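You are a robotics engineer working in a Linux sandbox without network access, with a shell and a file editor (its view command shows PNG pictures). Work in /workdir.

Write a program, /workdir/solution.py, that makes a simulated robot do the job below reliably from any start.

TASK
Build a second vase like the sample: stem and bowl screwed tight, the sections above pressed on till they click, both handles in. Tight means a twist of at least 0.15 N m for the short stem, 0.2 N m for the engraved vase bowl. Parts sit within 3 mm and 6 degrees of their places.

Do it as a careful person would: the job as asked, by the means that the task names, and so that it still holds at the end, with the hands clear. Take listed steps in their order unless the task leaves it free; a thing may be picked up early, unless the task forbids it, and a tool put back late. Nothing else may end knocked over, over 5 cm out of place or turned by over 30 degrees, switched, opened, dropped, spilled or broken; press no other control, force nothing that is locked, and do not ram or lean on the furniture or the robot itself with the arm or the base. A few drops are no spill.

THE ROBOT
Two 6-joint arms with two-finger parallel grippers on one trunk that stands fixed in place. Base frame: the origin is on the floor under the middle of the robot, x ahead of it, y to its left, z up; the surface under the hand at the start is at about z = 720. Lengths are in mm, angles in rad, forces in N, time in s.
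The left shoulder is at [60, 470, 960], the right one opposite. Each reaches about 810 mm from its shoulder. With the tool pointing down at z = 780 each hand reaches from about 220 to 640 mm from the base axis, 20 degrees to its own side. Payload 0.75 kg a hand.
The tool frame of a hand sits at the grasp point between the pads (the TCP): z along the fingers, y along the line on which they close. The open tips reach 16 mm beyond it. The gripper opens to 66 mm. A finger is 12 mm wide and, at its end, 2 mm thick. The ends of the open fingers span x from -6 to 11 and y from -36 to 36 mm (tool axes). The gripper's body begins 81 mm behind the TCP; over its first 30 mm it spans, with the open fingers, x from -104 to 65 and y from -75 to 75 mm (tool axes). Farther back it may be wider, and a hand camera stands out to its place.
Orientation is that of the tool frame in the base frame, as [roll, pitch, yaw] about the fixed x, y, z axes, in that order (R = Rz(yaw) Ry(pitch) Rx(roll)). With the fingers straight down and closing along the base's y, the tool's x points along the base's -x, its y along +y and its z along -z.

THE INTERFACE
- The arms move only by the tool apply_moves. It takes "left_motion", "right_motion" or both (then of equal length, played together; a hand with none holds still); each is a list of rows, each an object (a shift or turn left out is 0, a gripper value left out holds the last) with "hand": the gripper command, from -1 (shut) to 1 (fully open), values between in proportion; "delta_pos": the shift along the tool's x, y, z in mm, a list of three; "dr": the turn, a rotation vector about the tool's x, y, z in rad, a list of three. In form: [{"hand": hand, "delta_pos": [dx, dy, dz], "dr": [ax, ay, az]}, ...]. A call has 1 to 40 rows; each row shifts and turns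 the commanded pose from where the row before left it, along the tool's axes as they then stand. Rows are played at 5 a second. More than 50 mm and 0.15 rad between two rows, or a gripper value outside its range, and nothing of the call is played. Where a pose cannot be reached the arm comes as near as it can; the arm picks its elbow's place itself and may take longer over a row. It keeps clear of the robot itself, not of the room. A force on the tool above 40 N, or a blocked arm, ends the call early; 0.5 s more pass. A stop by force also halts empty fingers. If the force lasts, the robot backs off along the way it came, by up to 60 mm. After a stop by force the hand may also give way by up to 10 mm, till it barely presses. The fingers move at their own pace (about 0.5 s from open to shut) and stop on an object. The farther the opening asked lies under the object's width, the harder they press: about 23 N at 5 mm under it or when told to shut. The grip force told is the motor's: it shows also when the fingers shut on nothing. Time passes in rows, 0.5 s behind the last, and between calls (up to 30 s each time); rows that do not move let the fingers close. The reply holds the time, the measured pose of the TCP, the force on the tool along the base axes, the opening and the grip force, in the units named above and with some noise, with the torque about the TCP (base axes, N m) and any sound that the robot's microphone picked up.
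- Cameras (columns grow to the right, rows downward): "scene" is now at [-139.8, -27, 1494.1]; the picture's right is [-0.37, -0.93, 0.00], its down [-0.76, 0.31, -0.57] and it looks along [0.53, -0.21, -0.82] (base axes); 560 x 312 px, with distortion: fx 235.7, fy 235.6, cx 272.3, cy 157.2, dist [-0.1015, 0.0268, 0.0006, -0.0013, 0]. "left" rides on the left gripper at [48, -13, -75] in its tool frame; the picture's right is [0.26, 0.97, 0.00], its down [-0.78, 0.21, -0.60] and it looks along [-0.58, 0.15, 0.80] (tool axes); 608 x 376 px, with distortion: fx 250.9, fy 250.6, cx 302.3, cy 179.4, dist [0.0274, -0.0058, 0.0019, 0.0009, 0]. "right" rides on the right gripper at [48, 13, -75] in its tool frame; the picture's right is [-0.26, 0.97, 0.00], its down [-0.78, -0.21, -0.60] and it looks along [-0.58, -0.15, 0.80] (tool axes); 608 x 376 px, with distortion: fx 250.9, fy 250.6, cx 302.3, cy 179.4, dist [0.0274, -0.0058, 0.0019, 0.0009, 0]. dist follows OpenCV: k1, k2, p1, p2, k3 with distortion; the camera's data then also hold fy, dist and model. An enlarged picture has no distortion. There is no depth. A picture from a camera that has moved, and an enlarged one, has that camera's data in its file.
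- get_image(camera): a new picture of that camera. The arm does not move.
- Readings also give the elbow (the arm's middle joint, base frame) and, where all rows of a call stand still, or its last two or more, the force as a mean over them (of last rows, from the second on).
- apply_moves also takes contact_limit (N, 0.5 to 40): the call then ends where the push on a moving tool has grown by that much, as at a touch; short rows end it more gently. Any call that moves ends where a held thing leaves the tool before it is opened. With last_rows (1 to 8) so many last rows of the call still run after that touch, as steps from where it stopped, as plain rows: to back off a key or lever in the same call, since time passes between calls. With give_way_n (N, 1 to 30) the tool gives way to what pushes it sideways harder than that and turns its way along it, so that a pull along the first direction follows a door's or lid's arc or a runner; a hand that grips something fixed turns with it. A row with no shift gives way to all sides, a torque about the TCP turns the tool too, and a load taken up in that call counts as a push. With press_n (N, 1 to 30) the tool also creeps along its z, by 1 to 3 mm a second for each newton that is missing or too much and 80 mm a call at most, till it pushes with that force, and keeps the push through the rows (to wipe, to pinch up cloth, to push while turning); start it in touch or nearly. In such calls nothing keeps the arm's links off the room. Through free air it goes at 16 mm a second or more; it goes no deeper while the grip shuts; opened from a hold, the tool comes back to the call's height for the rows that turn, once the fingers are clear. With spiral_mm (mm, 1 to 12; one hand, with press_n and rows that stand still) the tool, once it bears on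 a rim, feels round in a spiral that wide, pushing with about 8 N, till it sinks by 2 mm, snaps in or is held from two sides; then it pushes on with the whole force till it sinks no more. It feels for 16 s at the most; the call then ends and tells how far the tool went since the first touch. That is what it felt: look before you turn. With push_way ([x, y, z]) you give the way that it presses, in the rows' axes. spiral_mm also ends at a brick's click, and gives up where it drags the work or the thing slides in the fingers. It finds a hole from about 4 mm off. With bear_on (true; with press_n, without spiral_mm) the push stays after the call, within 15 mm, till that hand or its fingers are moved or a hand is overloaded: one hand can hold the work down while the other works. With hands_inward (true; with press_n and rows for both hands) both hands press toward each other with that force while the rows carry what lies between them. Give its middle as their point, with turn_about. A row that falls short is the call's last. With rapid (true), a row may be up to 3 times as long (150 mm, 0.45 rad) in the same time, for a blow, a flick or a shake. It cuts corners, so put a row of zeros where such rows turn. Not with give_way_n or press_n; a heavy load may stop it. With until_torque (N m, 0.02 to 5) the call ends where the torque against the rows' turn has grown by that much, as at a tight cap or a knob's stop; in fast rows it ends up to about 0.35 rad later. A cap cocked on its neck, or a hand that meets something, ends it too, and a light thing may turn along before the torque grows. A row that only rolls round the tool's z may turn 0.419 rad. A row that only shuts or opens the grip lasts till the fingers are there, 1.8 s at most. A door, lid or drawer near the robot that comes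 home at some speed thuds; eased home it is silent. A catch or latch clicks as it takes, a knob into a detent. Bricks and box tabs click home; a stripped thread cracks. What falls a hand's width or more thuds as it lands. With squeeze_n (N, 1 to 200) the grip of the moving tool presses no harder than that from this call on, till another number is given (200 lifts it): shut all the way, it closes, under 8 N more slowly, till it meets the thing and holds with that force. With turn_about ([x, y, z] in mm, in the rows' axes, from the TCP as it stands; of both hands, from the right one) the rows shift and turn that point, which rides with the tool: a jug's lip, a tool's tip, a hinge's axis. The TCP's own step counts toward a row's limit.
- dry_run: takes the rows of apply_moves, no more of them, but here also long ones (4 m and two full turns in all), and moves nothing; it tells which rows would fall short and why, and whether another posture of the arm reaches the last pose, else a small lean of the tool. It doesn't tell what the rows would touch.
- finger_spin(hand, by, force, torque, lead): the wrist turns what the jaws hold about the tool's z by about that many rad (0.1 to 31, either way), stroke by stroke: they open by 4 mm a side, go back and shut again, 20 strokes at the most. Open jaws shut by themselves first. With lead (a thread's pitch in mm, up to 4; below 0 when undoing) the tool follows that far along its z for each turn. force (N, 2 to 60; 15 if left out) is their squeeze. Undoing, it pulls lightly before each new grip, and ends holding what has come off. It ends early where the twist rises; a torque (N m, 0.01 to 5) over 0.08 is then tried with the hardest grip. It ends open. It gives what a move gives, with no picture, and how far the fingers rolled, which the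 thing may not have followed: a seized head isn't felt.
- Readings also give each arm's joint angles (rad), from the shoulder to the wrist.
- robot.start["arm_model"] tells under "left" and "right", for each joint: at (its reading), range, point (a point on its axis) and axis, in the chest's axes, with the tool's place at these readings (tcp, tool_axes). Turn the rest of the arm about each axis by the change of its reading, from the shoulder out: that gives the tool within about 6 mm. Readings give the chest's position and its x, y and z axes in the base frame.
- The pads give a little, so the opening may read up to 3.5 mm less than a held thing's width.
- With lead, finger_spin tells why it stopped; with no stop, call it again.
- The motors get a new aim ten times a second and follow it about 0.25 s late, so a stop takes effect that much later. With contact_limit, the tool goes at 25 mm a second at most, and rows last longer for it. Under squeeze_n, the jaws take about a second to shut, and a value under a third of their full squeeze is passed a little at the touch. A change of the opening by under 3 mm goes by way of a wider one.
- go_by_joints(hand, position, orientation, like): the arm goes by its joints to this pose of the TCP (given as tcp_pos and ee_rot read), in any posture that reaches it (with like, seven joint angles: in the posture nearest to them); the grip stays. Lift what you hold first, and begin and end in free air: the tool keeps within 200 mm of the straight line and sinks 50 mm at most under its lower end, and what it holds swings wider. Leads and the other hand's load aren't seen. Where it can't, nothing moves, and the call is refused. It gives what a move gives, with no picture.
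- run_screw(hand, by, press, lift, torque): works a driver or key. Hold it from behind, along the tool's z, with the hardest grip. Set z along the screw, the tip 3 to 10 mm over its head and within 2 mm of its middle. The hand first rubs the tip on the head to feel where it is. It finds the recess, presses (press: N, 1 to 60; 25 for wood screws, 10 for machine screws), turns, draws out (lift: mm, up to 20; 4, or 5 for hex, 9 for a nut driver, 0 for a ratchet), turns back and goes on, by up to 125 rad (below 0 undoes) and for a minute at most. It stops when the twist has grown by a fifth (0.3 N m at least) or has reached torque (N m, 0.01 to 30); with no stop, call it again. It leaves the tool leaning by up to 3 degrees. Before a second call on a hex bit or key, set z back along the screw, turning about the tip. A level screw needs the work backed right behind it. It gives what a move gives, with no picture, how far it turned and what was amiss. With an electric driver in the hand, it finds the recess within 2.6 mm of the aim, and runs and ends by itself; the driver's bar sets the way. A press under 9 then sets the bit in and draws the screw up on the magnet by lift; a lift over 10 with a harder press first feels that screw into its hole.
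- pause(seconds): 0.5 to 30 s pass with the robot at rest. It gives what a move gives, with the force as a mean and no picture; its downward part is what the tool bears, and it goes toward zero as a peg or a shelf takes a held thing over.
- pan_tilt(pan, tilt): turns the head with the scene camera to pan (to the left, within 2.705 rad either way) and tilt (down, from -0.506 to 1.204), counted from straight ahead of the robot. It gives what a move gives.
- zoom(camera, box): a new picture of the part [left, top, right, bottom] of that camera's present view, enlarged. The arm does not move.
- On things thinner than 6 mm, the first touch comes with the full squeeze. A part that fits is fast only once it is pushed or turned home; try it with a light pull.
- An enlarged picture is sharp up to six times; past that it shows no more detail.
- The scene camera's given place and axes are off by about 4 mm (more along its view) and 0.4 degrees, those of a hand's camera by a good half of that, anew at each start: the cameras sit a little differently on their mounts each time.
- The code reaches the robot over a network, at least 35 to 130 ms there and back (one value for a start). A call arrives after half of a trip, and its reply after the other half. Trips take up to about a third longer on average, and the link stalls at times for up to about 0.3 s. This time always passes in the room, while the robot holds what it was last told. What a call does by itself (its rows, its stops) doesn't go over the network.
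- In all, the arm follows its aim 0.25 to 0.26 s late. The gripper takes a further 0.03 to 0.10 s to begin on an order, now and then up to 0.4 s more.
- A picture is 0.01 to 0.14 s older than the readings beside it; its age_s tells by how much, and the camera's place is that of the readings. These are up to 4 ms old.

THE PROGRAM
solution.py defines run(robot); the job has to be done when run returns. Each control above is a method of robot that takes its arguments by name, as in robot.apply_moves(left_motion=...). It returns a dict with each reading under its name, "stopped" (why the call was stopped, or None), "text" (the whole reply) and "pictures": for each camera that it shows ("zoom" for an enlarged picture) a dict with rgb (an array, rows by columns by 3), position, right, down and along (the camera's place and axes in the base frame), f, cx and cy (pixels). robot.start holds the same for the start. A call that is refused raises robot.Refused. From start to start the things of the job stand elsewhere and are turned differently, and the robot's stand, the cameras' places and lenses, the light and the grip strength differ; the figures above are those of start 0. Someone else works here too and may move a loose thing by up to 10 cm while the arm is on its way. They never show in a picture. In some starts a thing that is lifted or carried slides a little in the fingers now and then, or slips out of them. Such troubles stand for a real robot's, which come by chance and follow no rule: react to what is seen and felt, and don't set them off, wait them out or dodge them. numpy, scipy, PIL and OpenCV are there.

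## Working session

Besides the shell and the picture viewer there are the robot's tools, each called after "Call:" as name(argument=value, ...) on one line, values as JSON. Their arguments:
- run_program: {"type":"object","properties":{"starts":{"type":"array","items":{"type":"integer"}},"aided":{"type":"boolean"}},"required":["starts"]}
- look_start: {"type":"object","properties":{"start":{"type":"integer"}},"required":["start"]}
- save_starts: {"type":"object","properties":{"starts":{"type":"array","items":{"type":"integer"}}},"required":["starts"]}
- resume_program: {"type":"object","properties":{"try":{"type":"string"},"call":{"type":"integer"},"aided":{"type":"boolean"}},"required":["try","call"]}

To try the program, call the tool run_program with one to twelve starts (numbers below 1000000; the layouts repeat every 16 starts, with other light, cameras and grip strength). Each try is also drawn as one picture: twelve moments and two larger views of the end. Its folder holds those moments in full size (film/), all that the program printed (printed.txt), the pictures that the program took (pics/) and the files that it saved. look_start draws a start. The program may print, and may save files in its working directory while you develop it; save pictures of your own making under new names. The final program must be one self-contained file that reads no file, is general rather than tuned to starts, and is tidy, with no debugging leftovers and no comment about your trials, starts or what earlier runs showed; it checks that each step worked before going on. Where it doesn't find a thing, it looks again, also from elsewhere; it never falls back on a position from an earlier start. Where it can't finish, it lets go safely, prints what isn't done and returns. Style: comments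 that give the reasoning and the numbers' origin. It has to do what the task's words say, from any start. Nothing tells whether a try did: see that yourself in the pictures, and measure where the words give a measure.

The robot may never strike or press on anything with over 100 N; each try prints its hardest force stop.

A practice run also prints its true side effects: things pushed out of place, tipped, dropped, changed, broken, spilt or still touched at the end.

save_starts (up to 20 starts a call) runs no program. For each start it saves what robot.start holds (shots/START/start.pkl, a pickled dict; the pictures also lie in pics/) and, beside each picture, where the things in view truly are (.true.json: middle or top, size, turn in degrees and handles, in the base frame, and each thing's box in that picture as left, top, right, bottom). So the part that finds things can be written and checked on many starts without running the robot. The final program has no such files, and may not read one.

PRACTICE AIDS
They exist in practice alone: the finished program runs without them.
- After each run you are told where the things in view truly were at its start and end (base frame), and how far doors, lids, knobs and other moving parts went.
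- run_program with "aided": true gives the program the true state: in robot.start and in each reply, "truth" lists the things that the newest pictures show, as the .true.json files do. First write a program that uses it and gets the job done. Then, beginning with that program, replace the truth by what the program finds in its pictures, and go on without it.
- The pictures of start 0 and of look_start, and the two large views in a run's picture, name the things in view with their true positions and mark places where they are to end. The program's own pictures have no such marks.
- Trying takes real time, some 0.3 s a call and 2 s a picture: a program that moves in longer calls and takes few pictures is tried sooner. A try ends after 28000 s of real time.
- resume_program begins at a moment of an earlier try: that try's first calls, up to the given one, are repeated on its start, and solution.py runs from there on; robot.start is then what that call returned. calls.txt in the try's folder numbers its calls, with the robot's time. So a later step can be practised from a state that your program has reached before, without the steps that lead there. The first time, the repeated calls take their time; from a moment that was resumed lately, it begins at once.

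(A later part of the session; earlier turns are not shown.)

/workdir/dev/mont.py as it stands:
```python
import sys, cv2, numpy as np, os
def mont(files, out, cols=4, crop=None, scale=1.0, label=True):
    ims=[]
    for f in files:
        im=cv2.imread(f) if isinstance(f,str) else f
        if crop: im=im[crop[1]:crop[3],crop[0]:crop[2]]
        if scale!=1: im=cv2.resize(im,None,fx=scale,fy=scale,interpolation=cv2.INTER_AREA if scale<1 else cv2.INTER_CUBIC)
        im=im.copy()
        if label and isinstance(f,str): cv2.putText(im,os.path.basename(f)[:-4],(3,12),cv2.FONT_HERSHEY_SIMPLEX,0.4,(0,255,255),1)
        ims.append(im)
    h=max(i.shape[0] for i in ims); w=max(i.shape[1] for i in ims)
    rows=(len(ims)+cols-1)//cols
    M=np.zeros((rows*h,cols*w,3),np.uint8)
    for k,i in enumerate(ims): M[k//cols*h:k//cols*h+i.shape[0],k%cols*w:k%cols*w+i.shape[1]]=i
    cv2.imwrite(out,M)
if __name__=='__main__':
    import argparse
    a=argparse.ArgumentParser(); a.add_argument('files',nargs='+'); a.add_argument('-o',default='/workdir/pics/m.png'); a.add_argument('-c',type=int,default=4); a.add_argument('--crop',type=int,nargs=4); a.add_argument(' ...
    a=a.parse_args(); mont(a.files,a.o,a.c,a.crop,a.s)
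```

```bash
cd /workdir; cat src/d_vision.py
```

```text
# ---------------------------------------------------------------- pictures

class View:
    """A picture and its camera. The pose has x to the right, y down and z along the view."""

    def __init__(self, picture, pose=None, white=None):
        axes = np.transpose([picture['right'], picture['down'], picture['along']])
        self.told = frame(picture['position'], Rotation.from_matrix(axes).as_matrix())
        self.pose = self.told if pose is None else pose
        self.focal = vec(picture['f'], picture.get('fy', picture['f']))
        self.middle = vec(picture['cx'], picture['cy'])
        self.dist = picture.get('dist')
        self.rgb = np.float32(picture['rgb'])
        self.size = vec(*self.rgb.shape[1::-1])
        if white is not None:
            self.rgb *= np.float32(white)

    @property
    def eye(self):
        return self.pose[:3, 3]

    def depth(self, P):
        return (np.asarray(P) - self.eye) @ self.pose[:3, 2]

    def project(self, P):
        local = (np.asarray(P) - self.eye) @ self.pose[:3, :3]
        xy = local[..., :2] / np.maximum(local[..., 2:], 1.0)
        if self.dist is not None:
            k1, k2, p1, p2, k3 = self.dist
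            x, y = xy[..., 0], xy[..., 1]
            r2 = np.minimum(x * x + y * y, 2.5)
            gain = 1 + r2 * (k1 + r2 * (k2 + r2 * k3))
            xy = np.stack([x * gain + 2 * p1 * x * y + p2 * (r2 + 2 * x * x),
                           y * gain + p1 * (r2 + 2 * y * y) + 2 * p2 * x * y], -1)
        return xy * self.focal + self.middle

    def shows(self, P, border=0.0):
        uv = self.project(P)
        return (self.depth(P) > 15) & (uv > border).all(-1) & (uv < self.size - 1 - border).all(-1)

    def scale(self, P):
        """Pixels per millimetre at P."""
        return self.focal[0] / max(float(self.depth(P)), 20.0)

    def sample(self, image, uv):
        uv = np.float32(uv)
        return cv2.remap(image, uv[..., 0], uv[..., 1], cv2.INTER_LINEAR, borderMode=cv2.BORDER_REPLICATE)


def likeness(rgb, colour, grey):
    """How much white-balanced colours look like a material, from 0 to 1. `grey` is the table's brightness."""
    r, g, b = rgb[..., 0], rgb[..., 1], rgb[..., 2]
    light = (r + g + b) / 3
    yellow, red = (g - b) / (light + 12), (r - g) / (light + 12)
    if colour == 'brass':
        return np.clip((yellow - 0.06) / 0.14, 0, 1) * np.clip((0.42 - red) / 0.2, 0, 1)
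    if colour == 'copper':
        return np.clip((red - 0.15) / 0.2, 0, 1)
    if colour == 'wood':
        return np.clip((red - 0.06) / 0.1, 0, 1) * np.clip((0.6 - red) / 0.15, 0, 1)
    return np.clip((0.62 - light / grey) / 0.3, 0, 1) * np.clip((0.25 - np.maximum(yellow, red)) / 0.12, 0, 1)


class Body:
    """A shape at a pose. Bodies with the same mover are fitted as one rigid piece."""

    def __init__(self, shape, pose, mover=None, drawn=True):
        self.shape, self.pose, self.mover, self.drawn = shape, pose, mover, drawn


class Mover:
    """Six unknowns of a fit: a shift of `centre` and a turn about it, with their spreads beforehand."""

    def __init__(self, centre, shift, turn, axes=np.eye(3)):
        self.centre = np.array(centre, float)
        spread = np.r_[np.broadcast_to(shift, 3), np.broadcast_to(turn, 3)]
        both = np.kron(np.eye(2), axes)
        self.weight = both @ np.diag(np.maximum(spread, 1e-5) ** -2.0) @ both.T
        self.x = np.zeros(6)
        self.cov = np.linalg.inv(self.weight)

    @property
    def motion(self):
        return twist(self.x, self.centre)


def moved(pose, mover):
    return pose if mover is None else mover.motion @ pose


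def hidden(P, eye, bodies):
    """Which of the points P some body hides from the eye."""
    result = np.zeros(len(P), bool)
    for body in bodies:
        back = inverse(moved(body.pose, body.mover))
        start, end = apply(back, P), apply(back, eye)
        ray, length = unit(end - start), np.linalg.norm(end - start, axis=1)
        for solid in body.shape.solids:
            along = np.sum((solid.centre - start) * ray, axis=1)
            half = solid.bound ** 2 - np.sum((solid.centre - start) ** 2, axis=1) + along ** 2
            near, far = np.maximum(along - np.sqrt(np.abs(half)), 0.3), np.minimum(along + np.sqrt(np.abs(half)), length)
            i = np.flatnonzero((half > 0) & (far > near) & ~result)
            if len(i):
                t = near[i, None] + (far - near)[i, None] * np.linspace(0, 1, 40) ** 1.3
                result[i] = solid.inside(start[i, None] + ray[i, None] * t[..., None]).any(1)
    return result


class Outline:
    """The visible contour points of a body in a view, with their normals in the picture."""

    def __init__(self, view, body, bodies, pixels=6.0):
        pose = moved(body.pose, body.mover)
        self.scale = view.scale(pose[:3, 3])
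        self.spacing = max(pixels / self.scale, 1.0)
        eye = apply(inverse(pose), view.eye)
        P, along, out, rim = merged([s.contour(eye, self.spacing) for s in body.shape.solids])
        P, along, out = apply(pose, P), along @ pose[:3, :3].T, out @ pose[:3, :3].T
        keep = view.shows(P, 3) & (np.linalg.norm(np.cross(along, unit(view.eye - P)), axis=1) > 0.2)
        keep[keep] = ~hidden(P[keep] + 0.45 * out[keep], view.eye, bodies)
        self.P, along, out, self.rim = P[keep], along[keep], out[keep], rim[keep]
        self.uv = view.project(self.P)
        self.tangent = unit(view.project(self.P + 0.1 * along) - self.uv)
        normal = self.tangent[:, ::-1] * [1, -1]
        flip = np.sum(normal * (view.project(self.P + 0.1 * out) - self.uv), axis=1) < 0
        self.normal = np.where(flip[:, None], -normal, normal)
        # Where the outline runs across the body itself, its colour tells nothing.
        free = np.flatnonzero(self.rim)
        beyond = self.P[free] + out[free] + 150 * unit(self.P[free] + out[free] - view.eye)
        self.rim[free] = ~hidden(beyond, view.eye, [b for b in bodies if b.shape.colour == body.shape.colour])
        self.body = body

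    def edges(self, view, reach, grey):
        """For each point the offsets (pixels along the normal) and weights of the best edges within reach."""
        step = max(reach / 14, 0.5)
        wide = max(step, 0.8)
        image = cv2.GaussianBlur(view.rgb, (0, 0), 0.7 * wide)
        lag = int(round(wide / step))
        offsets = np.arange(-17 - lag, 18 + lag) * step
        line = self.uv[:, None] + self.normal[:, None] * offsets[:, None]
        rgb = np.mean([view.sample(image, line + self.tangent[:, None] * t) for t in (-2, 0, 2)], axis=0)
        change = rgb[:, 2 * lag:] - rgb[:, :-2 * lag]
        light = change.mean(-1)
        strength = np.sqrt(light ** 2 + 2 * np.sum((change - light[..., None]) ** 2, -1))
        offsets, rgb = offsets[lag:-lag], rgb[:, lag:-lag]
        a, b, c = strength[:, 2:-4], strength[:, 3:-3], strength[:, 4:-2]
        place = offsets[3:-3] + step * np.clip(0.5 * (a - c) / np.minimum(a - 2 * b + c, -1e-6), -0.5, 0.5)
        contrast = (b / (rgb[:, 3:-3].mean(-1) + 25)) ** 2
        weight = np.where((b >= a) & (b > c), contrast / (contrast + 0.08 ** 2), 0)
        like = likeness(rgb, self.body.shape.colour, grey)
        inner, outer = like[:, :-6], like[:, 6:]
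        weight *= np.where(self.rim[:, None], 0.15 + 0.25 * inner + 0.6 * np.clip(inner - outer, 0, 1), 0.4)
        best = np.argsort(-weight, axis=1)[:, :5]
        return np.take_along_axis(place, best, 1), np.take_along_axis(weight, best, 1)

    def slopes(self, view, mover):
        """How far each point moves along its normal, in pixels, per unknown of the mover."""
        gradient = np.stack([np.sum((view.project(self.P + d) - self.uv) * self.normal, 1) for d in 0.1 * np.eye(3)], 1) / 0.1
        return np.c_[gradient, np.cross(self.P - mover.centre - mover.x[:3], gradient)]


def fit(views, bodies, reaches=(3.0, 1.5, 0.8)):
    """Moves the movers of bodies and cameras till the bodies' contours lie on the pictures' edges.

    views: (view, mover or None). reaches: how far (mm) edges are sought in each round.
    Returns, for each drawn body, its number of contour points and the share of them that found an edge.
    """
    movers = list(dict.fromkeys(m for m in [b.mover for b in bodies] + [m for _, m in views] if m is not None))
    slot = {m: slice(6 * i, 6 * i + 6) for i, m in enumerate(movers)}
    prior = np.zeros((6 * len(movers),) * 2)
    for m in movers:
        prior[slot[m], slot[m]] = m.weight
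    poses = [view.pose for view, _ in views]
    for reach in reaches:
        terms = []
        for (view, camera), pose in zip(views, poses):
            view.pose = moved(pose, camera)
            for k, body in enumerate(bodies):
                outline = Outline(view, body, bodies) if body.drawn else None
                if outline is None or len(outline.P) == 0:
                    continue
                pixels = max(reach * outline.scale, 2.5)
                J = np.zeros((len(outline.P), len(prior)))
                for mover, sign in ((body.mover, 1), (camera, -1)):
                    if mover is not None:
                        J[:, slot[mover]] += sign * outline.slopes(view, mover)
                ones = np.ones(len(J))
                # The shapes are good to about 0.12 mm; points closer than 3 mm err together.
                terms.append((J, *outline.edges(view, pixels, view.grey), ones * pixels,
                              ones * math.hypot(0.35, 0.12 * outline.scale), ones * min(outline.spacing / 3, 1), ones * k))
        if not terms:
            return [(0, 0.0)] * len(bodies)
        J, place, weight, pixels, noise, share, owner = merged(terms)
        before = np.concatenate([m.x for m in movers])
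        step = np.zeros(len(prior))
        for narrowing in (0.6, 0.45, 0.35, 0.25, 0.2, 0.15, 0.15):
            sigma = np.maximum(pixels * narrowing, 1.3 * noise)
            pull = weight * np.exp(-0.5 * ((place - (J @ step)[:, None]) / sigma[:, None]) ** 2)
            total = pull.sum(1)
            trust = share * total / (total + 0.1) / np.maximum(0.5 * sigma, noise) ** 2
            aim = (pull * place).sum(1) / np.maximum(total, 1e-9)
            normal = J.T @ (J * trust[:, None]) + prior
            step = np.linalg.solve(normal, J.T @ (trust * aim) - prior @ before)
        cov = np.linalg.inv(normal)
        for m in movers:
            m.x = np.r_[m.x[:3] + step[slot[m]][:3], rotvec(rot(step[slot[m]][3:]) @ rot(m.x[3:]))]
            m.cov = cov[slot[m], slot[m]]
    for (view, camera), pose in zip(views, poses):
        view.pose = moved(pose, camera)
    found = (weight * (np.abs(place - (J @ step)[:, None]) < 2 * noise[:, None] + 0.3)).max(1) > 0.12
    return [(int((owner == k).sum()), float(found[owner == k].mean()) if (owner == k).any() else 0.0)
            for k in range(len(bodies))]


def correlate(image, offsets, weights):
    """For each pixel, the weighted sum of the image at the given offsets from it."""
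    offsets = np.rint(offsets).astype(int)
    low, high = np.minimum(offsets.min(0), 0), np.maximum(offsets.max(0), 0)
    kernel = np.zeros((high - low + 1)[::-1], np.float32)
    np.add.at(kernel, tuple((offsets - low).T[::-1]), weights)
    return cv2.filter2D(image, -1, kernel, anchor=tuple(map(int, -low)), borderType=cv2.BORDER_CONSTANT)


def best_shift(view, bodies, scene, reach):
    """The shift in the picture, up to `reach` pixels, that best puts the bodies' colours inside their outlines."""
    shrink = min(1.0, 24 / reach)
    small = cv2.resize(view.rgb, None, fx=shrink, fy=shrink, interpolation=cv2.INTER_AREA)
    steps = np.arange(-int(reach * shrink), int(reach * shrink) + 1)
    shifts = np.stack(np.meshgrid(steps, steps), -1).reshape(-1, 2)
    score, count = np.zeros(len(shifts)), 0
    for body in bodies:
        outline = Outline(view, body, scene, 3 / shrink)
        uv, normal = (outline.uv[outline.rim] + 0.5) * shrink - 0.5, outline.normal[outline.rim]
        if len(uv):
            like = cv2.GaussianBlur(likeness(small, body.shape.colour, view.grey), (0, 0), 0.8)
            inner, outer = (view.sample(like, shifts[:, None] + uv + side * normal) for side in (-1.6, 1.6))
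            score += np.sum(np.maximum(inner - outer, -0.2) + 0.15 * inner, axis=1)
            count += len(uv)
    score = score / max(count, 1) - 0.05 * np.sum(shifts ** 2, axis=1) / (reach * shrink) ** 2
    return shifts[score.argmax()] / shrink, score.max()
```

```bash
cd /workdir; cat src/e_arm.py; cat dev/cell0.py dev/lib.py
```

```text
# ---------------------------------------------------------------- arms

JOINTS = [0, 1, 3, 4, 5, 6]     # the third of the seven readings is no joint
OPEN = 66.0
# Where a joint comes to rest relative to its command (rad) after moving up / down:
# friction and sag, as measured with steps in free air. Refined with every move.
LAG = 0.001 * np.array([[-4.0, 5.0, -3.0, -3.0, -2.0, -5.0], [5.0, 27.0, 16.0, 2.0, 5.0, 6.0]])
# Balls (centre in the tool frame, radius) that cover the hand: rail, housing, camera, wrist.
HAND_BALLS = np.array([(0, y, -106, 33) for y in (-52, -18, 18, 52)] + [
    (-78, 0, -108, 35), (-42, 0, -122, 25), (51, 0, -79, 25), (0, 0, -152, 35), (0, 0, -200, 42)], float)
# The same for one finger, with y counted outward from its pad.
FINGER_BALLS = np.array([(0, 1, 10, 6.5), (0, 3, -2, 8), (0, 6, -16, 11), (0, 11, -34, 15), (0, 17, -60, 22)], float)


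class Chain:
    """The kinematics of one arm, from the robot's own model."""

    def __init__(self, start, hand):
        model = start['arm_model'][hand]
        chest = frame(start['chest position'], Rotation.from_matrix(np.transpose(start['chest axes'])).as_matrix())
        self.at, self.range = np.array(model['at'])[JOINTS], np.array(model['range'])[JOINTS]
        self.points = apply(chest, np.array(model['point'])[JOINTS])
        self.axes = unit(np.array(model['axis'])[JOINTS] @ chest[:3, :3].T)
        self.tool = chest @ frame(model['tcp'], Rotation.from_matrix(np.transpose(model['tool_axes'])).as_matrix())
        self.shoulder = self.points[1]
        self.upper, self.fore = norm(self.points[2] - self.points[1]), norm(self.points[4] - self.points[2])
        self.wrist = norm(self.tool[:3, 3] - self.points[4])

    def links(self, q):
        """The tool's pose and each joint's point and axis, for one posture or a stack of them."""
        q = np.asarray(q)
        turns = Rotation.from_rotvec(((q - self.at)[..., None] * self.axes).reshape(-1, 3)).as_matrix().reshape(*q.shape, 3, 3)
        R, t = np.broadcast_to(np.eye(3), q.shape[:-1] + (3, 3)), np.zeros(q.shape[:-1] + (3,))
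        points, axes = np.empty(q.shape + (3,)), np.empty(q.shape + (3,))
        for i in range(6):
            points[..., i, :], axes[..., i, :] = R @ self.points[i] + t, R @ self.axes[i]
            R = R @ turns[..., i, :, :]
            t = points[..., i, :] - R @ self.points[i]
        T = np.zeros(q.shape[:-1] + (4, 4))
        T[..., :3, :3], T[..., :3, 3], T[..., 3, 3] = R, t, 1
        return T @ self.tool, points, axes

    def pose(self, q):
        return self.links(q)[0]

    def jacobian(self, q, point=None):
        T, points, axes = self.links(q)
        return T, np.vstack([np.cross(axes, (T[:3, 3] if point is None else point) - points).T, axes.T])

    def solve(self, T, q):
        q = np.array(q, float)
        for _ in range(30):
            now, J = self.jacobian(q)
            error = difference(T, now)
            if norm(error[:3]) < 0.01 and norm(error[3:]) < 5e-5:
                return q
            step = np.linalg.lstsq(J, error, rcond=None)[0]
            q += step * min(1.0, 0.5 / np.abs(step).max())
        return None

    def guess(self, T):
        """An elbow-up posture near the pose T, or None beyond the arm's length."""
        wrist = T[:3, 3] - self.wrist * T[:3, 2] - self.shoulder
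        if norm(wrist) > self.upper + self.fore - 2:
            return None
        half = math.acos(norm(wrist) / (self.upper + self.fore))
        slope = math.atan2(math.hypot(wrist[0], wrist[1]), wrist[2])
        crank = 0.197       # the elbow sits 60 mm ahead of the 300 mm upper arm
        pitch = math.atan2(T[:2, 2] @ unit(wrist[:2]), T[2, 2]) % (2 * math.pi)
        q = vec(heading(wrist) * self.axes[0][2], slope - half - crank, 2 * half + crank, 0, pitch - slope - half, 0)
        across = self.pose(q)[:3, :3].T @ T[:3, 0]
        q[5] = heading(across) * np.sign(self.axes[5] @ self.tool[:3, 2])
        return q


class Arm:
    """One arm: its calibration, and moves that allow for its soft, sticky joints."""

    def __init__(self, cell, hand):
        self.cell, self.hand = cell, hand
        start = cell.robot.start
        self.chain = Chain(start, hand)
        self.offsets, self.base = np.zeros(6), np.zeros(3)      # true = read + offsets, then shifted by base
        self.fix = np.eye(4)            # what the latest picture adds to that, near the present posture
        self.sightings = []
        self.lag = LAG.copy()
        self.held = None                # the Body in the fingers, its pose in the tool frame
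        self.take(start)
        self.aim = self.q.copy()
        self.mount = inverse(self.read) @ View(start['pictures'][hand]).told

    def take(self, reply):
        def value(name):
            return reply[f'{self.hand}_{name}']
        self.read = frame(value('tcp_pos'), Rotation.from_euler('xyz', value('ee_rot')).as_matrix())
        coarse = np.array(value('joint angles'))[JOINTS]
        fine = self.chain.solve(self.read, coarse)      # the pose is read more finely than the joints
        self.q = coarse if fine is None or np.abs(fine - coarse).max() > 0.05 else fine
        self.gap, self.force, self.torque = value('finger_gap'), np.array(value('wrist_force')), np.array(value('ft_torque'))

    # -- where the tool truly is

    def tool_at(self, q):
        return self.fix @ frame(self.base) @ self.chain.pose(np.asarray(q) + self.offsets)

    @property
    def tool(self):
        return self.tool_at(self.q)

    def posture(self, T, near=None):
        """The joint readings that put the tool truly at T; None if out of reach or near a singular posture."""
        T = frame(-self.base) @ inverse(self.fix) @ T
        q = self.chain.guess(T) if near is None else near + self.offsets
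        q = None if q is None else self.chain.solve(T, q)
        if q is None:
            return None
        q = q - self.offsets
        within = (q > self.chain.range[:, 0] + 0.06).all() and (q < self.chain.range[:, 1] - 0.06).all()
        return q if within and q[2] > 0.36 and q[4] > 0.25 and abs(q[3]) < 1.5 else None

    def learn(self, camera, cov):
        """Adds a sighting of the hand camera's true pose and refits the joint offsets to all sightings."""
        self.sightings.append((self.q.copy(), camera, cov + np.diag([0.8] * 3 + [0.002] * 3) ** 2))
        prior = np.diag(vec(0.02, 0.02, 0.03, 0.06, 0.06, 0.08, 5, 5, 3) ** -2.0)
        x = np.r_[self.offsets, self.base]
        for _ in range(4):
            normal, right = prior.copy(), -prior @ x
            for q, seen, spread in self.sightings:
                expected = self.chain.pose(q + x[:6]) @ self.mount
                J = np.c_[self.chain.jacobian(q + x[:6], expected[:3, 3])[1], np.eye(6)[:, :3]]
                error = difference(seen, shifted(expected, x[6:]))
                weight = np.linalg.inv(spread)
                weight /= max(1.0, error @ weight @ error / 20) if len(self.sightings) > 2 else 1.0
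                normal += J.T @ weight @ J
                right += J.T @ weight @ error
            x = x + np.linalg.solve(normal, right)
        self.offsets, self.base, self.fix = x[:6], x[6:], np.eye(4)

    # -- keeping clear

    def balls(self, q, gap=None):
        """Centres (..., n, 3) and radii of balls that cover the hand, what it holds and the forearm."""
        gap = self.gap if gap is None else gap
        balls = [(FINGER_BALLS + [0, gap / 2, 0, 0]) * [1, side, 1, 1] for side in (1, -1)] + [HAND_BALLS]
        if self.held is not None:
            balls.append(np.c_[apply(self.held.pose, self.held.shape.balls[:, :3]), self.held.shape.balls[:, 3]])
        balls = np.vstack(balls)
        T, points, _ = self.chain.links(np.asarray(q) + self.offsets)
        centres = balls[:, :3] @ np.swapaxes(T[..., :3, :3], -1, -2) + T[..., None, :3, 3]
        share = vec(0.2, 0.36, 0.55, 0.78, 1.0)[:, None]
        forearm = points[..., 4:5, :] * (1 - share) + points[..., 2:3, :] * share
        return np.concatenate([centres, forearm], -2) + self.base, np.r_[balls[:, 3], 52, 50, 35, 35, 50]

    def clearance(self, q, posts, gap=None, table=True):
        """The least distance to the posts (x, y, radius, top), the table and the other arm."""
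        centres, radii = self.balls(q, gap)
        posts = np.reshape(posts, (-1, 4))
        side = np.linalg.norm(centres[..., None, :2] - posts[:, :2], axis=-1) - posts[:, 2]
        above = centres[..., None, 2] - posts[:, 3]
        room = np.hypot(np.maximum(side, 0), np.maximum(above, 0)) + np.minimum(np.maximum(side, above), 0)
        room = room.min(-1, initial=1e3)
        if table:
            room = np.minimum(room, centres[..., 2] - TABLE)
        others, sizes = self.other.balls(self.other.q)
        apart = (np.linalg.norm(centres[..., None, :] - others, axis=-1) - sizes).min(-1) - 15
        return (np.minimum(room, apart) - radii).min(-1)

    @property
    def other(self):
        return self.cell.arms['left' if self.hand == 'right' else 'right']

    def between(self, a, b, step=12.0):
        """Postures from a (left out) to b, straight in the joints and about `step` mm apart."""
        sweep = np.abs(b - a) @ vec(550, 550, 450, 200, 200, 110)
        count = int(0.7 * sweep / step) + 1
        return a + (b - a) * (np.arange(1, count + 1) / count)[:, None]

    def route(self, goal, posts):
        """Postures that lead to the goal, well clear of everything; None if there is no way."""
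        ends = self.clearance(np.array([self.q, goal]), posts)

        def free(a, b, margin):
            path = self.between(a, b, 20.0)
            # Near its two ends a route may be as close to things as those ends are.
            away = [np.abs(path - end) @ vec(550, 550, 450, 200, 200, 110) for end in (self.q, goal)]
            need = np.minimum(margin, np.minimum(ends[0] - 2 + 0.12 * away[0], ends[1] - 2 + 0.12 * away[1]))
            return (self.clearance(path, posts) > need).all()

        random = np.random.default_rng(0)
        for margin in (35.0, 22.0):
            if free(self.q, goal, margin):
                return [goal]
            vias = []
            for _ in range(260):
                # Vias lie round the direct way, mostly raised or drawn in toward the shoulder.
                via = self.q + (goal - self.q) * np.clip(random.uniform(-0.3, 1.3) + random.normal(0, 0.3, 6), 0, 1)
                via += random.uniform(0, 1) * (vec(0, -0.5, 0.3, 0, 0.1, 0) + random.normal(0, 1, 6) * vec(0.2, 0.3, 0.4, 0, 0.3, 0.3))
                if (via > self.chain.range[:, 0] + 0.1).all() and (via < self.chain.range[:, 1] - 0.1).all() \
                        and via[4] > 0.3 and 0.4 < via[2] < 2.6 and self.tool_at(via)[2, 2] < -0.6:
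                    vias.append(via)
            vias.sort(key=lambda v: norm(v - self.q) + norm(v - goal))
            first, last = [], []
            for via in vias:
                if self.clearance(via, posts) < margin:
                    continue
                leaves, arrives = free(self.q, via, margin), free(via, goal, margin)
                if leaves and arrives:
                    return [via, goal]
                if leaves or arrives:
                    (first if leaves else last).append(via)
            for a, b in sorted(((a, b) for a in first[:14] for b in last[:14]), key=lambda pair: norm(pair[0] - pair[1])):
                if free(a, b, margin):
                    return [a, b, goal]
        return None

    # -- moving

    def send(self, aims, opening=None, **options):
        """Plays commanded postures as rows, split where a row would be too long."""
        T, rows = self.chain.pose(self.aim), []
        for aim in aims:
            D = inverse(T) @ self.chain.pose(aim)
            count = int(max(norm(D[:3, 3]) / 42, norm(rotvec(D[:3, :3])) / 0.135)) + 1
            for N in self.chain.pose(self.aim + (aim - self.aim) * (np.arange(1, count + 1) / count)[:, None]):
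                D, T = inverse(T) @ N, N
                rows.append({'delta_pos': D[:3, 3].tolist(), 'dr': rotvec(D[:3, :3]).tolist()})
            self.aim = np.array(aim)
        if opening is not None:
            rows[0]['hand'] = float(np.clip(2 * opening / OPEN - 1, -1, 1))
        for i in range(0, len(rows), 40):
            reply = self.cell.call('apply_moves', **{self.hand + '_motion': rows[i:i + 40]}, **options)
            if reply['stopped']:
                break
        return reply

    def follow(self, path, rest=1, **options):
        """Takes the joints along a path of readings; each command leads its joint by the lag."""
        path, before = np.array(path), self.q.copy()
        slack, aims = self.q - self.aim, []
        for step, q in zip(np.diff(np.vstack([before, path]), axis=0), path):
            slack = np.where(step > 1e-4, self.lag[0], np.where(step < -1e-4, self.lag[1], slack))
            aims.append(q - slack)
        reply = self.send(aims + aims[-1:] * rest, **options)
        if not reply['stopped']:
            self.note_lag(np.where(np.abs(self.q - before) > 0.002, np.sign(step) * (np.abs(step) > 1e-4), 0), len(path) > 6)
        return reply

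    def note_lag(self, way, far):
        error = self.q - self.aim
        for joint in np.flatnonzero(way):
            side = int(way[joint] < 0)
            change = error[joint] - self.lag[side, joint]
            # Sag changes with the posture and shifts both lags; a short move shows only the one.
            self.lag[side, joint] += change
            self.lag[1 - side, joint] += change * (1.0 if far else 0.3)
        self.lag[1] = np.maximum(self.lag[1], self.lag[0])

    def resync(self):
        """Sets the command anew where the arm stands, after a call that moved it by itself."""
        self.aim = self.q - LAG.mean(0)
        T = self.chain.pose(self.aim)
        self.cell.call('go_by_joints', hand=self.hand, position=T[:3, 3].tolist(),
                       orientation=Rotation.from_matrix(T[:3, :3]).as_euler('xyz').tolist(),
                       like=np.insert(self.aim, 2, 0).tolist())
        self.lag = LAG.copy()

    def travel(self, goal, posts, **options):
        """Goes round the posts to a posture."""
        route = self.route(goal, posts)
        if route is None:
            return None
        path = [self.q]
        for via in route:
            leg = self.between(path[-1], via, 22.0 if self.held is not None else 34.0)
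            ease = np.linspace(0, 1, len(leg) + 3)[1:]
            path += list(path[-1] + (via - path[-1]) * (0.5 * ease + 0.5 * np.sin(ease * math.pi / 2) ** 2)[:, None])
        return self.follow(path[1:], **options)

    def line(self, T, step):
        """Postures along the straight way to the pose T; None if one is out of reach."""
        start = self.tool
        way = difference(T, start)
        count = int(max(norm(way[:3]), 150 * norm(way[3:])) / step) + 1
        path = [self.q]
        for k in range(1, count + 1):
            path.append(self.posture(twist(way * k / count, start[:3, 3]) @ start, path[-1]))
            if path[-1] is None:
                return None
        return path[1:]

    def glide(self, T, step=10.0, **options):
        path = self.line(T, step)
        return None if path is None else self.follow(path, **options)

    def settle(self, T, point=(0, 0, 0), within=(0.3, 0.3, 0.8), tries=5):
        """Brings a point of the tool (tool frame) to its place at the pose T, by the readings."""
        for _ in range(tries):
            now = self.tool
            at = apply(now, point)
            error = np.r_[apply(T, point) - at, rotvec(T[:3, :3] @ now[:3, :3].T)]
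            if (np.abs(error[:3]) < within).all() and norm(error[3:]) < 0.012:
                return True
            J = self.chain.jacobian(self.q + self.offsets, at - self.base)[1]
            weight = 1 / np.r_[within, 0.012, 0.012, 0.012]
            # Shoulder and elbow move in jerks of a few mrad, so the last bit is left to the other joints.
            step = np.linalg.solve(J, error)
            coarse = np.abs(step) < vec(0.0015, 0.003, 0.004, 0, 0, 0)
            step[coarse] = 0
            step[~coarse] = np.linalg.lstsq(J[:, ~coarse] * weight[:, None], error * weight, rcond=None)[0]
            step[np.abs(step) < 0.0005] = 0
            if self.follow([self.q + step / 2, self.q + step])['stopped']:
                break
        return False

    def grip(self, opening, **options):
        return self.send([self.aim] * 4, opening, **options)

import pickle
def readings(r): return {k: v for k, v in r.items() if k not in ('pictures', 'arm_model')}
STD = ('time_s', 'left_', 'right_', 'chest', 'head pan')
def extra(r): return ' | '.join(l for l in r['text'].split('\n') if not l.startswith(STD) and 'joints allow' not in l)
np.set_printoptions(precision=2, suppress=True, linewidth=200)
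class Cell0:
    def __init__(s, robot):
        s.robot = robot; s.arms = {}; s.log = []
        for h in ('left', 'right'): s.arms[h] = Arm(s, h)
        for a in s.arms.values(): a.resync()
    def call(s, name, **kw):
        r = getattr(s.robot, name)(**kw)
        if 'left_tcp_pos' in r:
            for a in s.arms.values(): a.take(r)
            if extra(r): print('   #', name, extra(r))
            s.r = r
        if r.get('truth'): s.truth = r['truth']
        return r
def leaning(arm, P, lean, turn=0.):
    return frame(P, rot(UP * heading(np.array(P) - arm.chain.shoulder)) @ rot([0, -lean, 0]) @ DOWN @ rot([0, 0, turn]))
import os,glob,sys,pickle,json
_src=''.join(open(f).read() for f in sorted(glob.glob('/workdir/src/[a-z]_*.py')))
exec(compile(_src,'/workdir/dev/_all.py','exec')); open('/workdir/dev/_all.py','w').write(_src)
sys.path.insert(0,'/workdir/dev')
from mont import mont
np.set_printoptions(precision=2,suppress=True,linewidth=200)
NAMES={'vase foot':'foot','black foot bead':'bead','short stem':'stem','engraved vase bowl':'bowl','copper band':'band','lugged shoulder':'shoulder','copper collar':'collar','black neck':'neck','round knop':'knop','fluted mouth':'mouth'}
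def truth_bodies(truth):
    out={}
    for t in truth:
        if t['name'] in NAMES:
            n=NAMES[t['name']]; out[n]=Body(SHAPES[n],frame([t['centre'][0],t['centre'][1],TABLE],rot(UP*math.radians(t['yaw']))))
    return out
def draw(view,bodies,S=1,pixels=4,crop=None):
    im=np.clip(view.rgb,0,255).astype(np.uint8)[:,:,::-1].copy()
    if S!=1: im=cv2.resize(im,None,fx=S,fy=S,interpolation=cv2.INTER_CUBIC)
    for b in bodies:
        if not b.drawn: continue
        o=Outline(view,b,bodies,pixels)
        for uv,rim in zip(o.uv,o.rim):
            cv2.circle(im,tuple(int(x) for x in ((uv+0.5)*S-0.5)*16),14,(0,255,0) if rim else (255,0,255),-1,cv2.LINE_AA,4)
    if crop is not None:
        c=view.project(crop[0])*S; h=crop[1]
        im=cv2.getRectSubPix(im,(2*h,2*h),(float(int(c[0])),float(int(c[1]))))
    return im
def mkview(pic,pose=None,white=None):
    rgb=np.float32(pic['rgb']); 
    med=np.median(rgb[:len(rgb)*2//3].reshape(-1,3),axis=0)
    v=View(pic,pose,med.mean()/med if white is None else white); v.grey=med.mean(); return v
def loadpic(f):
    p=json.load(open(f+'.json')); p['rgb']=cv2.imread(f+'.png')[:,:,::-1].copy(); return p
def stack_bodies(T,mover=None,upto=10):
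    z=0;out=[]
    for n in ORDER[:upto]:
        out.append(Body(SHAPES[n],T@frame([0,0,z]),mover)); z+=SHAPES[n].seat
    return out
```

```bash
cd /workdir; cat dev/x1.py; cat dev/mont.py; ls runs/009_start6 runs/004_start0/pics start0/pics; cat runs/009_start6/printed.txt | head -120
```

```text
def run(robot):
    c = Cell0(robot); a = c.arms['left']; b = c.arms['right']
    posts = [(455, -315, 60, 1010)]
    b.travel(b.posture(leaning(b, [280, -500, 1080], 0.1)), posts)
    rng = np.random.default_rng(0)
    for P, lean in (([400, 250, 850], 0.0), ([330, 0, 960], 0.4), ([340, 10, 800], 0.0)):
        T = leaning(a, P, lean)
        a.travel(a.posture(T), posts); print('travel', difference(T, a.tool)[:3])
        for k in range(5):
            T = shifted(T, rng.normal(0, 1.5, 3)); errs = []
            for i in range(6):
                if a.settle(T, tries=1): break
                errs.append(difference(T, a.tool)[:3].round(1))
            print(' settle', *errs)
        for k in range(4):
            T = shifted(T, [0, 0, -4]); a.glide(T, 2); print(' down', difference(T, a.tool)[:3], np.degrees(difference(T, a.tool)[3:]))
        T = shifted(T, [0, 0, 30]); a.glide(T, 6); print(' up', difference(T, a.tool)[:3], np.degrees(difference(T, a.tool)[3:]))
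        T = shifted(T, [0, 0, -30]); a.glide(T, 6); print(' down', difference(T, a.tool)[:3], np.degrees(difference(T, a.tool)[3:]))
        print((a.lag * 1000).round())
    T = leaning(a, [350, 300, 800], 0.0)
    a.travel(a.posture(T), posts, opening=0)
    a.glide(shifted(T, [0, 0, -50]), 5)
    for k in range(14):
        T = shifted(a.chain.pose(a.aim), [0, 0, -4])
        r = a.send([a.chain.solve(T, a.aim)] * 3)
        print(' press', a.read[:3, 3], a.force, a.torque, ((a.q - a.aim) * 1000).round())
        c.log.append((a.q.copy(), a.aim.copy(), a.force, a.torque))
        if r['stopped'] or a.force[2] > 28: break
    a.send([a.chain.solve(shifted(a.read, [0, 0, 80]), a.q)])
    pickle.dump(c.log, open('log.pkl', 'wb'))
import sys, cv2, numpy as np, os
def mont(files, out, cols=4, crop=None, scale=1.0, label=True):
    ims=[]
    for f in files:
        im=cv2.imread(f) if isinstance(f,str) else f
        if crop: im=im[crop[1]:crop[3],crop[0]:crop[2]]
        if scale!=1: im=cv2.resize(im,None,fx=scale,fy=scale,interpolation=cv2.INTER_AREA if scale<1 else cv2.INTER_CUBIC)
        im=im.copy()
        if label and isinstance(f,str): cv2.putText(im,os.path.basename(f)[:-4],(3,12),cv2.FONT_HERSHEY_SIMPLEX,0.4,(0,255,255),1)
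        ims.append(im)
    h=max(i.shape[0] for i in ims); w=max(i.shape[1] for i in ims)
    rows=(len(ims)+cols-1)//cols
    M=np.zeros((rows*h,cols*w,3),np.uint8)
    for k,i in enumerate(ims): M[k//cols*h:k//cols*h+i.shape[0],k%cols*w:k%cols*w+i.shape[1]]=i
    cv2.imwrite(out,M)
if __name__=='__main__':
    import argparse
    a=argparse.ArgumentParser(); a.add_argument('files',nargs='+'); a.add_argument('-o',default='/workdir/pics/m.png'); a.add_argument('-c',type=int,default=4); a.add_argument('--crop',type=int,nargs=4); a.add_argument('-s',type=float,default=1)
    a=a.parse_args(); mont(a.files,a.o,a.c,a.crop,a.s)
runs/004_start0/pics:
000_left.json
000_left.png
000_right.json
000_right.png
000_scene.json
000_scene.png
003_right.json
003_right.png
004_zoom.json
004_zoom.png
005_zoom.json
005_zoom.png
008_right.json
008_right.png
009_zoom.json
009_zoom.png
010_zoom.json
010_zoom.png
012_right.json
012_right.png
013_zoom.json
013_zoom.png
014_zoom.json
014_zoom.png
015_zoom.json
015_zoom.png

runs/009_start6:
calls.txt
film
film.png
log.pkl
pics
printed.txt
solution.py

start0/pics:
000_left.json
000_left.png
000_right.json
000_right.png
000_scene.json
000_scene.png
travel [ 0.5 -0.2  0.5]
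 settle [-1.2  0.7 -2.1] [-1.   0.5 -1.2] [-0.  -0.6  0.5] [0.1 0.6 1. ] [ 0.2 -1.9  0.5] [-0.4 -1.   0.3]
 settle [-0.7 -1.5  0.6] [-0.6 -1.1  0.2] [-0.7 -0.9  0. ] [-0.8 -0.7 -0.2] [-0.8 -0.7 -0.2] [-0.8 -0.3 -0.4]
 settle [ 1.2 -0.2  1.7] [ 1.  -1.3  2.1] [-1.1 -0.2  0.6] [-0.9 -0.4 -0.8] [-1.1 -0.2 -1.1] [-1.4  0.1 -1.3]
 settle [-0.4 -1.   0.6] [ 0.4 -0.6  0.7] [0.9 0.2 0.4] [ 0.3 -0.6  0.6] [-0.9  0.8  0.5] [ 0.9 -0.8  0.7]
 settle [-0.8 -0.1 -1.6] [-0.1 -0.1 -0.3]
 down [0.52 0.66 0.24] [0.24 0.32 0.06]
 down [0.82 0.46 0.64] [-0.13 -0.26  0.06]
 down [-0.98  1.06 -0.76] [-0.02  0.01  0.12]
 down [-1.78  1.66 -0.46] [0.24 0.32 0.06]
 up [ 0.92 -0.74  1.14] [-0.03  0.02  0.06]
 down [-0.58  0.36  0.14] [0.22 0.27 0.01]
[[-4.  8.  1.  0. -6. -6.]
 [ 6. 28. 19.  0. -4.  3.]]
travel [-0.2 -1.7  1.3]
 settle [-0.8  0.1  0.3] [0.9 1.1 0.3] [1.3 0.8 2.1] [ 0.4 -0.2  2.7] [-0.3 -0.3 -0.2] [-0.5  0.1 -0.6]
 settle [1.  0.  1.7] [1.2 1.1 1.5] [2.  0.2 1.9] [0.7 0.6 1.3] [-1.6  0.6  0.4] [-0.1  0.1  0.6]
 settle [ 0.4 -0.5  0.1] [-0.4  0.5 -0.4] [-0.6  0.6 -0.5] [-0.3 -0.9  0.5] [0.2 0.6 0.6] [ 0.2 -0.4  2. ]
 settle [ 0.8 -0.2  0.5] [ 0.   0.8 -0.1] [-0.2  0.4 -0.1] [-0.3  0.4 -0.1] [-0.1 -1.6  0.5] [ 0.1 -0.1 -0.2]
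 settle [-1.2  1.1 -0.5] [-0.4 -0.4 -0. ] [-1.1  1.5 -1. ] [ 0.   0.2 -0.2]
 down [-0.46  1.7  -2.63] [ 0.19  0.01 -0.14]
 down [-0.76  1.6  -1.43] [ 0.68  0.42 -0.07]
 down [ 0.14  0.7  -3.73] [0.44 0.04 0.02]
 down [-0.46  0.2  -3.62] [0.11 0.16 0.13]
 up [-0.86 -1.6   3.08] [-0.32  0.34  0.03]
 down [-1.16  0.3  -0.82] [0.25 0.36 0.08]
[[ -6.   7.   7.   1. -10.  -3.]
 [  3.  31.  27.   5.  -5.  -3.]]
travel [-0.2  0.7 -1.2]
 settle [-0.  -1.9  3.7] [ 0.2 -1.4  3.6] [-0.7 -0.   1.5] [-0.3 -0.1  0.5] [-0.1 -0.2  0.4]
 settle [-1.7  0.8 -1.9] [-0.6  1.4 -2.1] [ 1.6 -2.4  2.8] [-0.9  0.2 -1.5] [-0.4  0.2 -2.5] [0.3 0.3 0.4]
 settle [-1.  -0.1  0.1] [-0.8 -0.4 -0.3] [-0.7 -0.2 -0.7] [ 0.3  0.5 -1.1] [0.3 0.3 0.4] [-0.1  0.5  0.5]
 settle [ 1.4 -0.2  0.4] [0.1 0.8 0. ] [-0.9  1.8 -2. ] [ 0.2  0.4 -1.1] [ 0.1 -0.9  0.8] [-0.3  0.   1.8]
 settle [1.4 0.5 2.2] [-1.6 -0.8  1.8] [-0.1 -2.   1.5] [-1.  -0.2  1.3] [-0.6  0.1  1.1] [-0.4  0.2  0. ]
 down [-0.72  1.1  -0.66] [ 0.23  0.18 -0.16]
 down [ 0.38 -0.5   0.64] [-0.18 -0.15  0.01]
 down [ 0.08 -0.8   0.54] [-0.33 -0.24  0.01]
 down [-1.82  2.9  -2.56] [0.67 0.45 0.01]
 up [0.18 0.9  0.64] [ 0.02 -0.03  0.01]
 down [-1.43  3.1  -4.16] [0.8  0.45 0.01]
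[[-6.  9.  5. -1. -4. -5.]
 [ 3. 37. 16.  1. -4. -1.]]
 press [347.4 302.4 743.4] [-0.5 -0.1  1.1] [ 0.    0.03 -0.02] [ 3.  8. -1. -2.  1. -3.]
 press [346.7 303.  738.8] [0.1 0.  0.8] [ 0.04  0.04 -0.01] [ 2. 10. -1. -2.  3. -3.]
 press [346.9 303.1 736.1] [-2.6  1.8  8.5] [-0.01  0.03 -0.05] [ 1.  5.  0.  0.  4. -4.]
 press [347.  303.1 735.9] [-5.3  1.9 19.5] [ 0.05  0.11 -0.06] [ 1. -6.  1.  0. 15. -4.]
 press [347.1 303.2 735.8] [-7.6  3.8 29.1] [ 0.1   0.19 -0.09] [  0. -19.   3.   0.  25.  -5.]
```

View /workdir/start0/pics/000_scene.png

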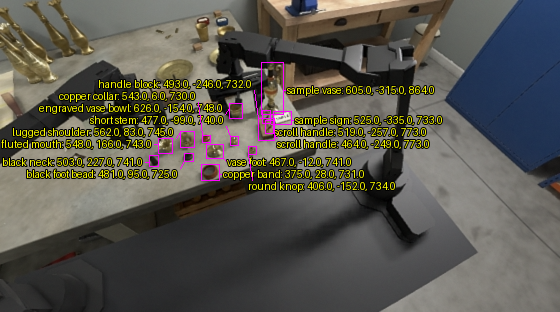

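```bash
cd /workdir; python3 dev/mont.py runs/004_start0/pics/004_zoom.png runs/004_start0/pics/005_zoom.png runs/004_start0/pics/009_zoom.png runs/004_start0/pics/010_zoom.png runs/004_start0/pics/013_zoom.png runs/004_start0/pics/014_zoom.png -c 3; cat runs/009_start6/calls.txt | head -20
```

```text
1 0.8 s go_by_joints
2 1.5 s go_by_joints
3 7.8 s apply_moves
4 12.6 s apply_moves
5 13.7 s apply_moves
6 14.9 s apply_moves
7 16.1 s apply_moves
8 17.2 s apply_moves
9 18.4 s apply_moves
10 19.6 s apply_moves
11 20.7 s apply_moves
12 21.9 s apply_moves
13 23.1 s apply_moves
14 24.2 s apply_moves
15 25.4 s apply_moves
16 26.6 s apply_moves
17 27.7 s apply_moves
18 28.9 s apply_moves
19 30.0 s apply_moves
20 31.2 s apply_moves
```

View /workdir/pics/m.png

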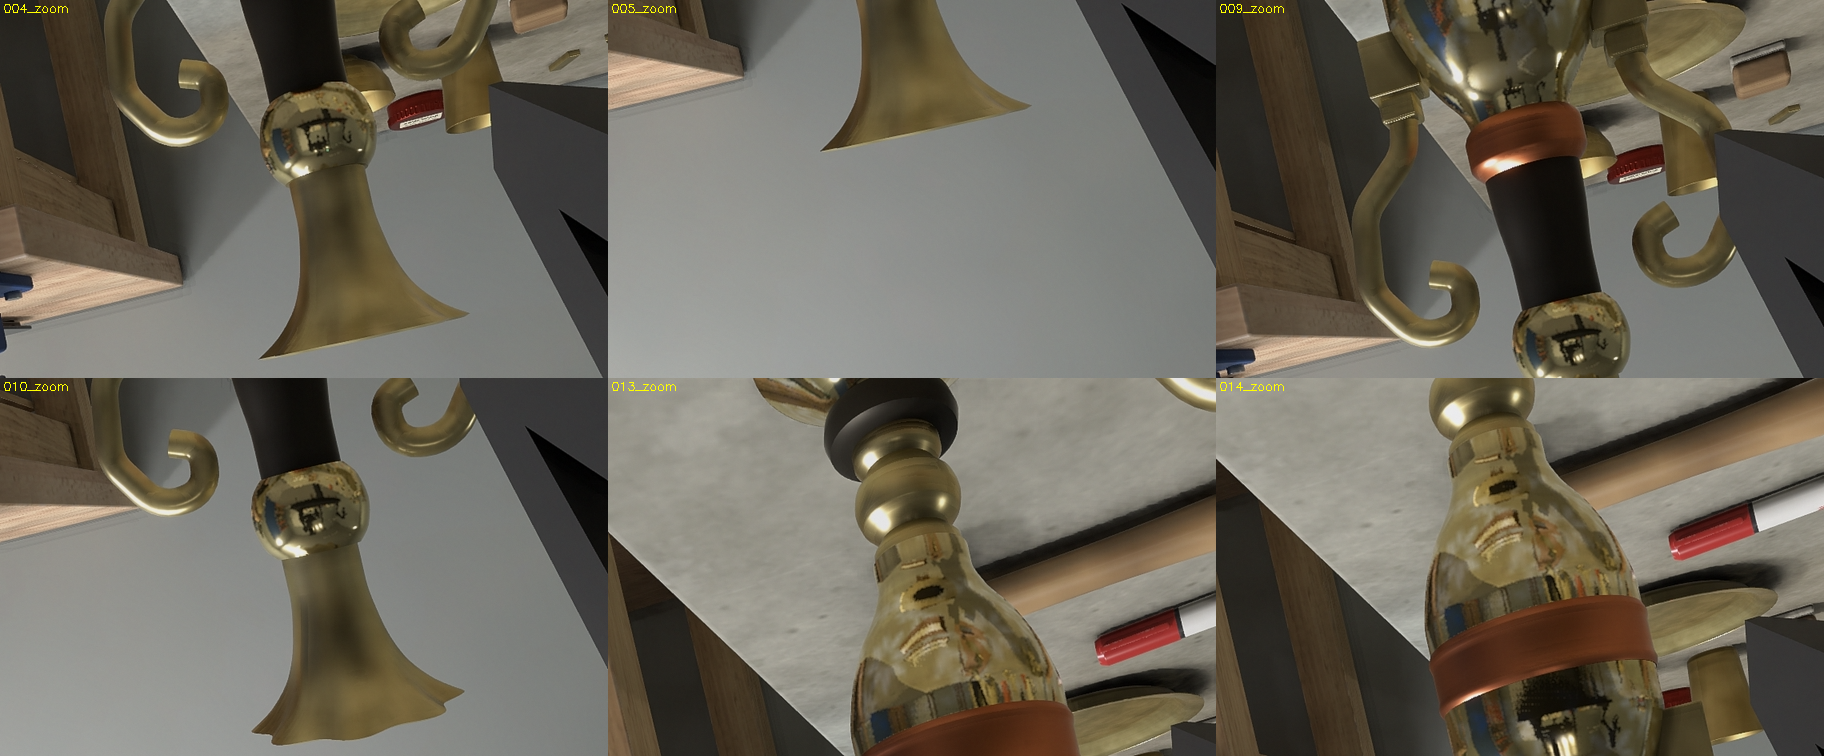

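```bash
cd /workdir; ls runs/00[2358]*; cat dev/an1.py dev/an2.py dev/showlog.py; tail -40 runs/003_start0/solution.py; tail -40 runs/005_start0/solution.py
```

```text
runs/002_start1:
pics

runs/003_start0:
calls.txt
film
film.png
pics
printed.txt
solution.py

runs/005_start0:
calls.txt
film
film.png
log.pkl
pics
printed.txt
solution.py

runs/008_start8:
cal.pkl
calls.txt
film
film.png
pics
printed.txt
rec.pkl
solution.py
import pickle,sys,numpy as np
sys.path.insert(0,'dev')
from kin import *
from base import *
st=pickle.load(open('shots/0/start.pkl','rb'))
K=Kin(st,'right')
p=np.array([420.,-50,900]);R=DOWN.copy()
np.set_printoptions(precision=1,suppress=True,linewidth=200)
q0=None
for v,dr,t,pm,e,F,T,q in pickle.load(open('runs/005_start0/log.pkl','rb')):
    p=p+v; R=Rot.from_rotvec(dr).as_matrix()@R
    q=np.array(q)[K.J]; qc=K.ik(p,R,q)
    if q0 is None: q0=qc
    f=lambda a:' '.join('%4.0f'%x for x in a*1000)
    print(f(qc-q0),'|',f(q-q0),'|',f(q-qc),'|',np.array(pm)-K.fk(q)[0])
import pickle,sys,numpy as np
sys.path.insert(0,'dev')
from kin import *
from base import *
st=pickle.load(open('shots/0/start.pkl','rb'))
K=Kin(st,'right')
p=np.array([420.,-50,900]);R=DOWN.copy()
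np.set_printoptions(precision=3,suppress=True,linewidth=200)
E=[];TT=[];Q=[]
for v,dr,t,pm,e,F,T,q in pickle.load(open('runs/005_start0/log.pkl','rb')):
    p=p+v; R=Rot.from_rotvec(dr).as_matrix()@R
    q=np.array(q)[K.J]; qc=K.ik(p,R,q)
    qm=K.ik(np.array(pm),Rot.from_euler('xyz',e).as_matrix(),q)
    J=K.fk(q,True)[2].copy(); J[:3]/=1000
    TT.append(J.T@np.r_[F,T]); E.append(qm-qc); Q.append(qm-q)
E=np.array(E);TT=np.array(TT)
for i in range(6):
    A=np.c_[E[:,i],np.ones(len(E))]; c=np.linalg.lstsq(A,TT[:,i],rcond=None)[0]
    print(i,c,np.std(TT[:,i]-A@c),np.std(TT[:,i]),TT[:,i].min(),TT[:,i].max())
print(np.mean(Q,0)*1000,np.std(Q,0)*1000,q)
print(J)
import pickle,sys,numpy as np
from scipy.spatial.transform import Rotation as Rot
DOWN=np.diag([-1.,1,-1])
for v,dr,t,p,e,F,T,q in pickle.load(open(sys.argv[1],'rb')):
    rv=np.degrees(Rot.from_matrix(Rot.from_euler('xyz',e).as_matrix()@DOWN.T).as_rotvec())
    print(' '.join('%g'%x for x in v),'|',' '.join('%g'%x for x in dr),'| %.1f %.1f %.1f |'%tuple(p),'%.1f %.1f %.1f |'%tuple(rv),'%.0f %.0f %.0f'%tuple(F))
def rows_between(p0, R0, p1, R1, step=40., turn=0.14, hand=None):
    rv = Rot.from_matrix(R0.T @ R1).as_rotvec()
    n = max(1, int(math.ceil(max(np.linalg.norm(p1 - p0) / step, np.linalg.norm(rv) / turn))))
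    rows = []
    R = R0
    for i in range(n):
        row = {'delta_pos': list(map(float, R.T @ (p1 - p0) / n)), 'dr': list(map(float, rv / n))}
        if hand is not None: row['hand'] = hand
        rows.append(row)
        R = R @ Rot.from_rotvec(rv / n).as_matrix()
    return rows

def run(robot):
    s = robot.start
    print(s.keys())
    truth = s['truth']
    print(truth)
    r = robot.get_image(camera='scene')
    print(r['text']); print(r.keys())
    # arms aside
    for hand, sy in (('left', 1), ('right', -1)):
        p, R = pose(s, hand)
        rows = rows_between(p, R, np.array([300., sy * 480, 1080]), R)
        r = robot.apply_moves(**{hand + '_motion': rows})
        print(r['text'], list(r['pictures']))
    r = robot.pan_tilt(pan=-0.05, tilt=0.85)
    print(r['text'], list(r['pictures']))
    r = robot.get_image(camera='scene')
    pic = r['pictures']['scene']
    things = r['truth']
    if isinstance(things, dict): things = things['things']
    for t in things:
        c = project(pic, t['centre'])[0]
        h = 26 if 'sample vase' not in t['name'] else 40
        try:
            z = robot.zoom(camera='scene', box=[int(c[0] - h), int(c[1] - h), int(c[0] + h), int(c[1] + h)])
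            zp = z['pictures']['zoom']
            print(t['name'], z['text'], {a: (b.shape if a == 'rgb' else b) for a, b in zp.items()})
        except robot.Refused as e:
            print('refused', e)
        s.r = s.robot.go_by_joints(hand=hand, position=list(map(float, p)), orientation=list(map(float, Rot.from_matrix(R).as_euler('xyz'))))
        print(hand, brief(s.r, hand), extra(s.r))
    def image(s, cam):
        r = s.robot.get_image(camera=cam); s.truth = r.get('truth'); return r['pictures'][cam]
    def zoom_at(s, cam, pic, P, half):
        c = project(pic, P)[0]
        H, W = pic['rgb'].shape[:2]
        hw = half * W / H
        x = min(max(c[0], hw), W - hw); y = min(max(c[1], half), H - half)
        r = s.robot.zoom(camera=cam, box=[int(x - hw), int(y - half), int(x + hw), int(y + half)])
        s.truth = r.get('truth')
        return r['pictures']['zoom']
    def thing(s, name):
        return [t for t in s.truth if t['name'] == name]
import pickle
def run(robot):
    d = Dev(robot)
    log = []
    def step(v, n=1, dr=(0,0,0), **kw):
        v = np.array(v, float)
        r = d.do('right', [{'delta_pos': list(DOWN.T @ v / n), 'dr': list(DOWN.T @ np.array(dr, float) / n)}] * n, show=False, **kw)
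        log.append((list(v), list(dr), r['time_s'], r['right_tcp_pos'], r['right_ee_rot'], r['right_wrist_force'], r['right_ft_torque'], r['right_joint angles']))
    d.goto('left', [300, 400, 1080], show=False)
    d.goto('right', [420, -50, 900], DOWN)
    for i in range(4): step([0, 0, 0])
    for ax in range(3):
        for sg in (1, -1):
            for i in range(8):
                v = np.zeros(3); v[ax] = sg * 1.0
                step(v)
    for i in range(8): step([0, 0, -5])
    for i in range(3): step([0, 0, 0], 5)
    step([0, 0, 40], 4)
    for i in range(3): step([0, 0, 0], 5)
    for ax in range(3):
        for sg in (1, -1):
            for i in range(4):
                v = np.zeros(3); v[ax] = sg * 0.01
                step([0, 0, 0], 1, v)
    pickle.dump(log, open('log.pkl', 'wb'))
```

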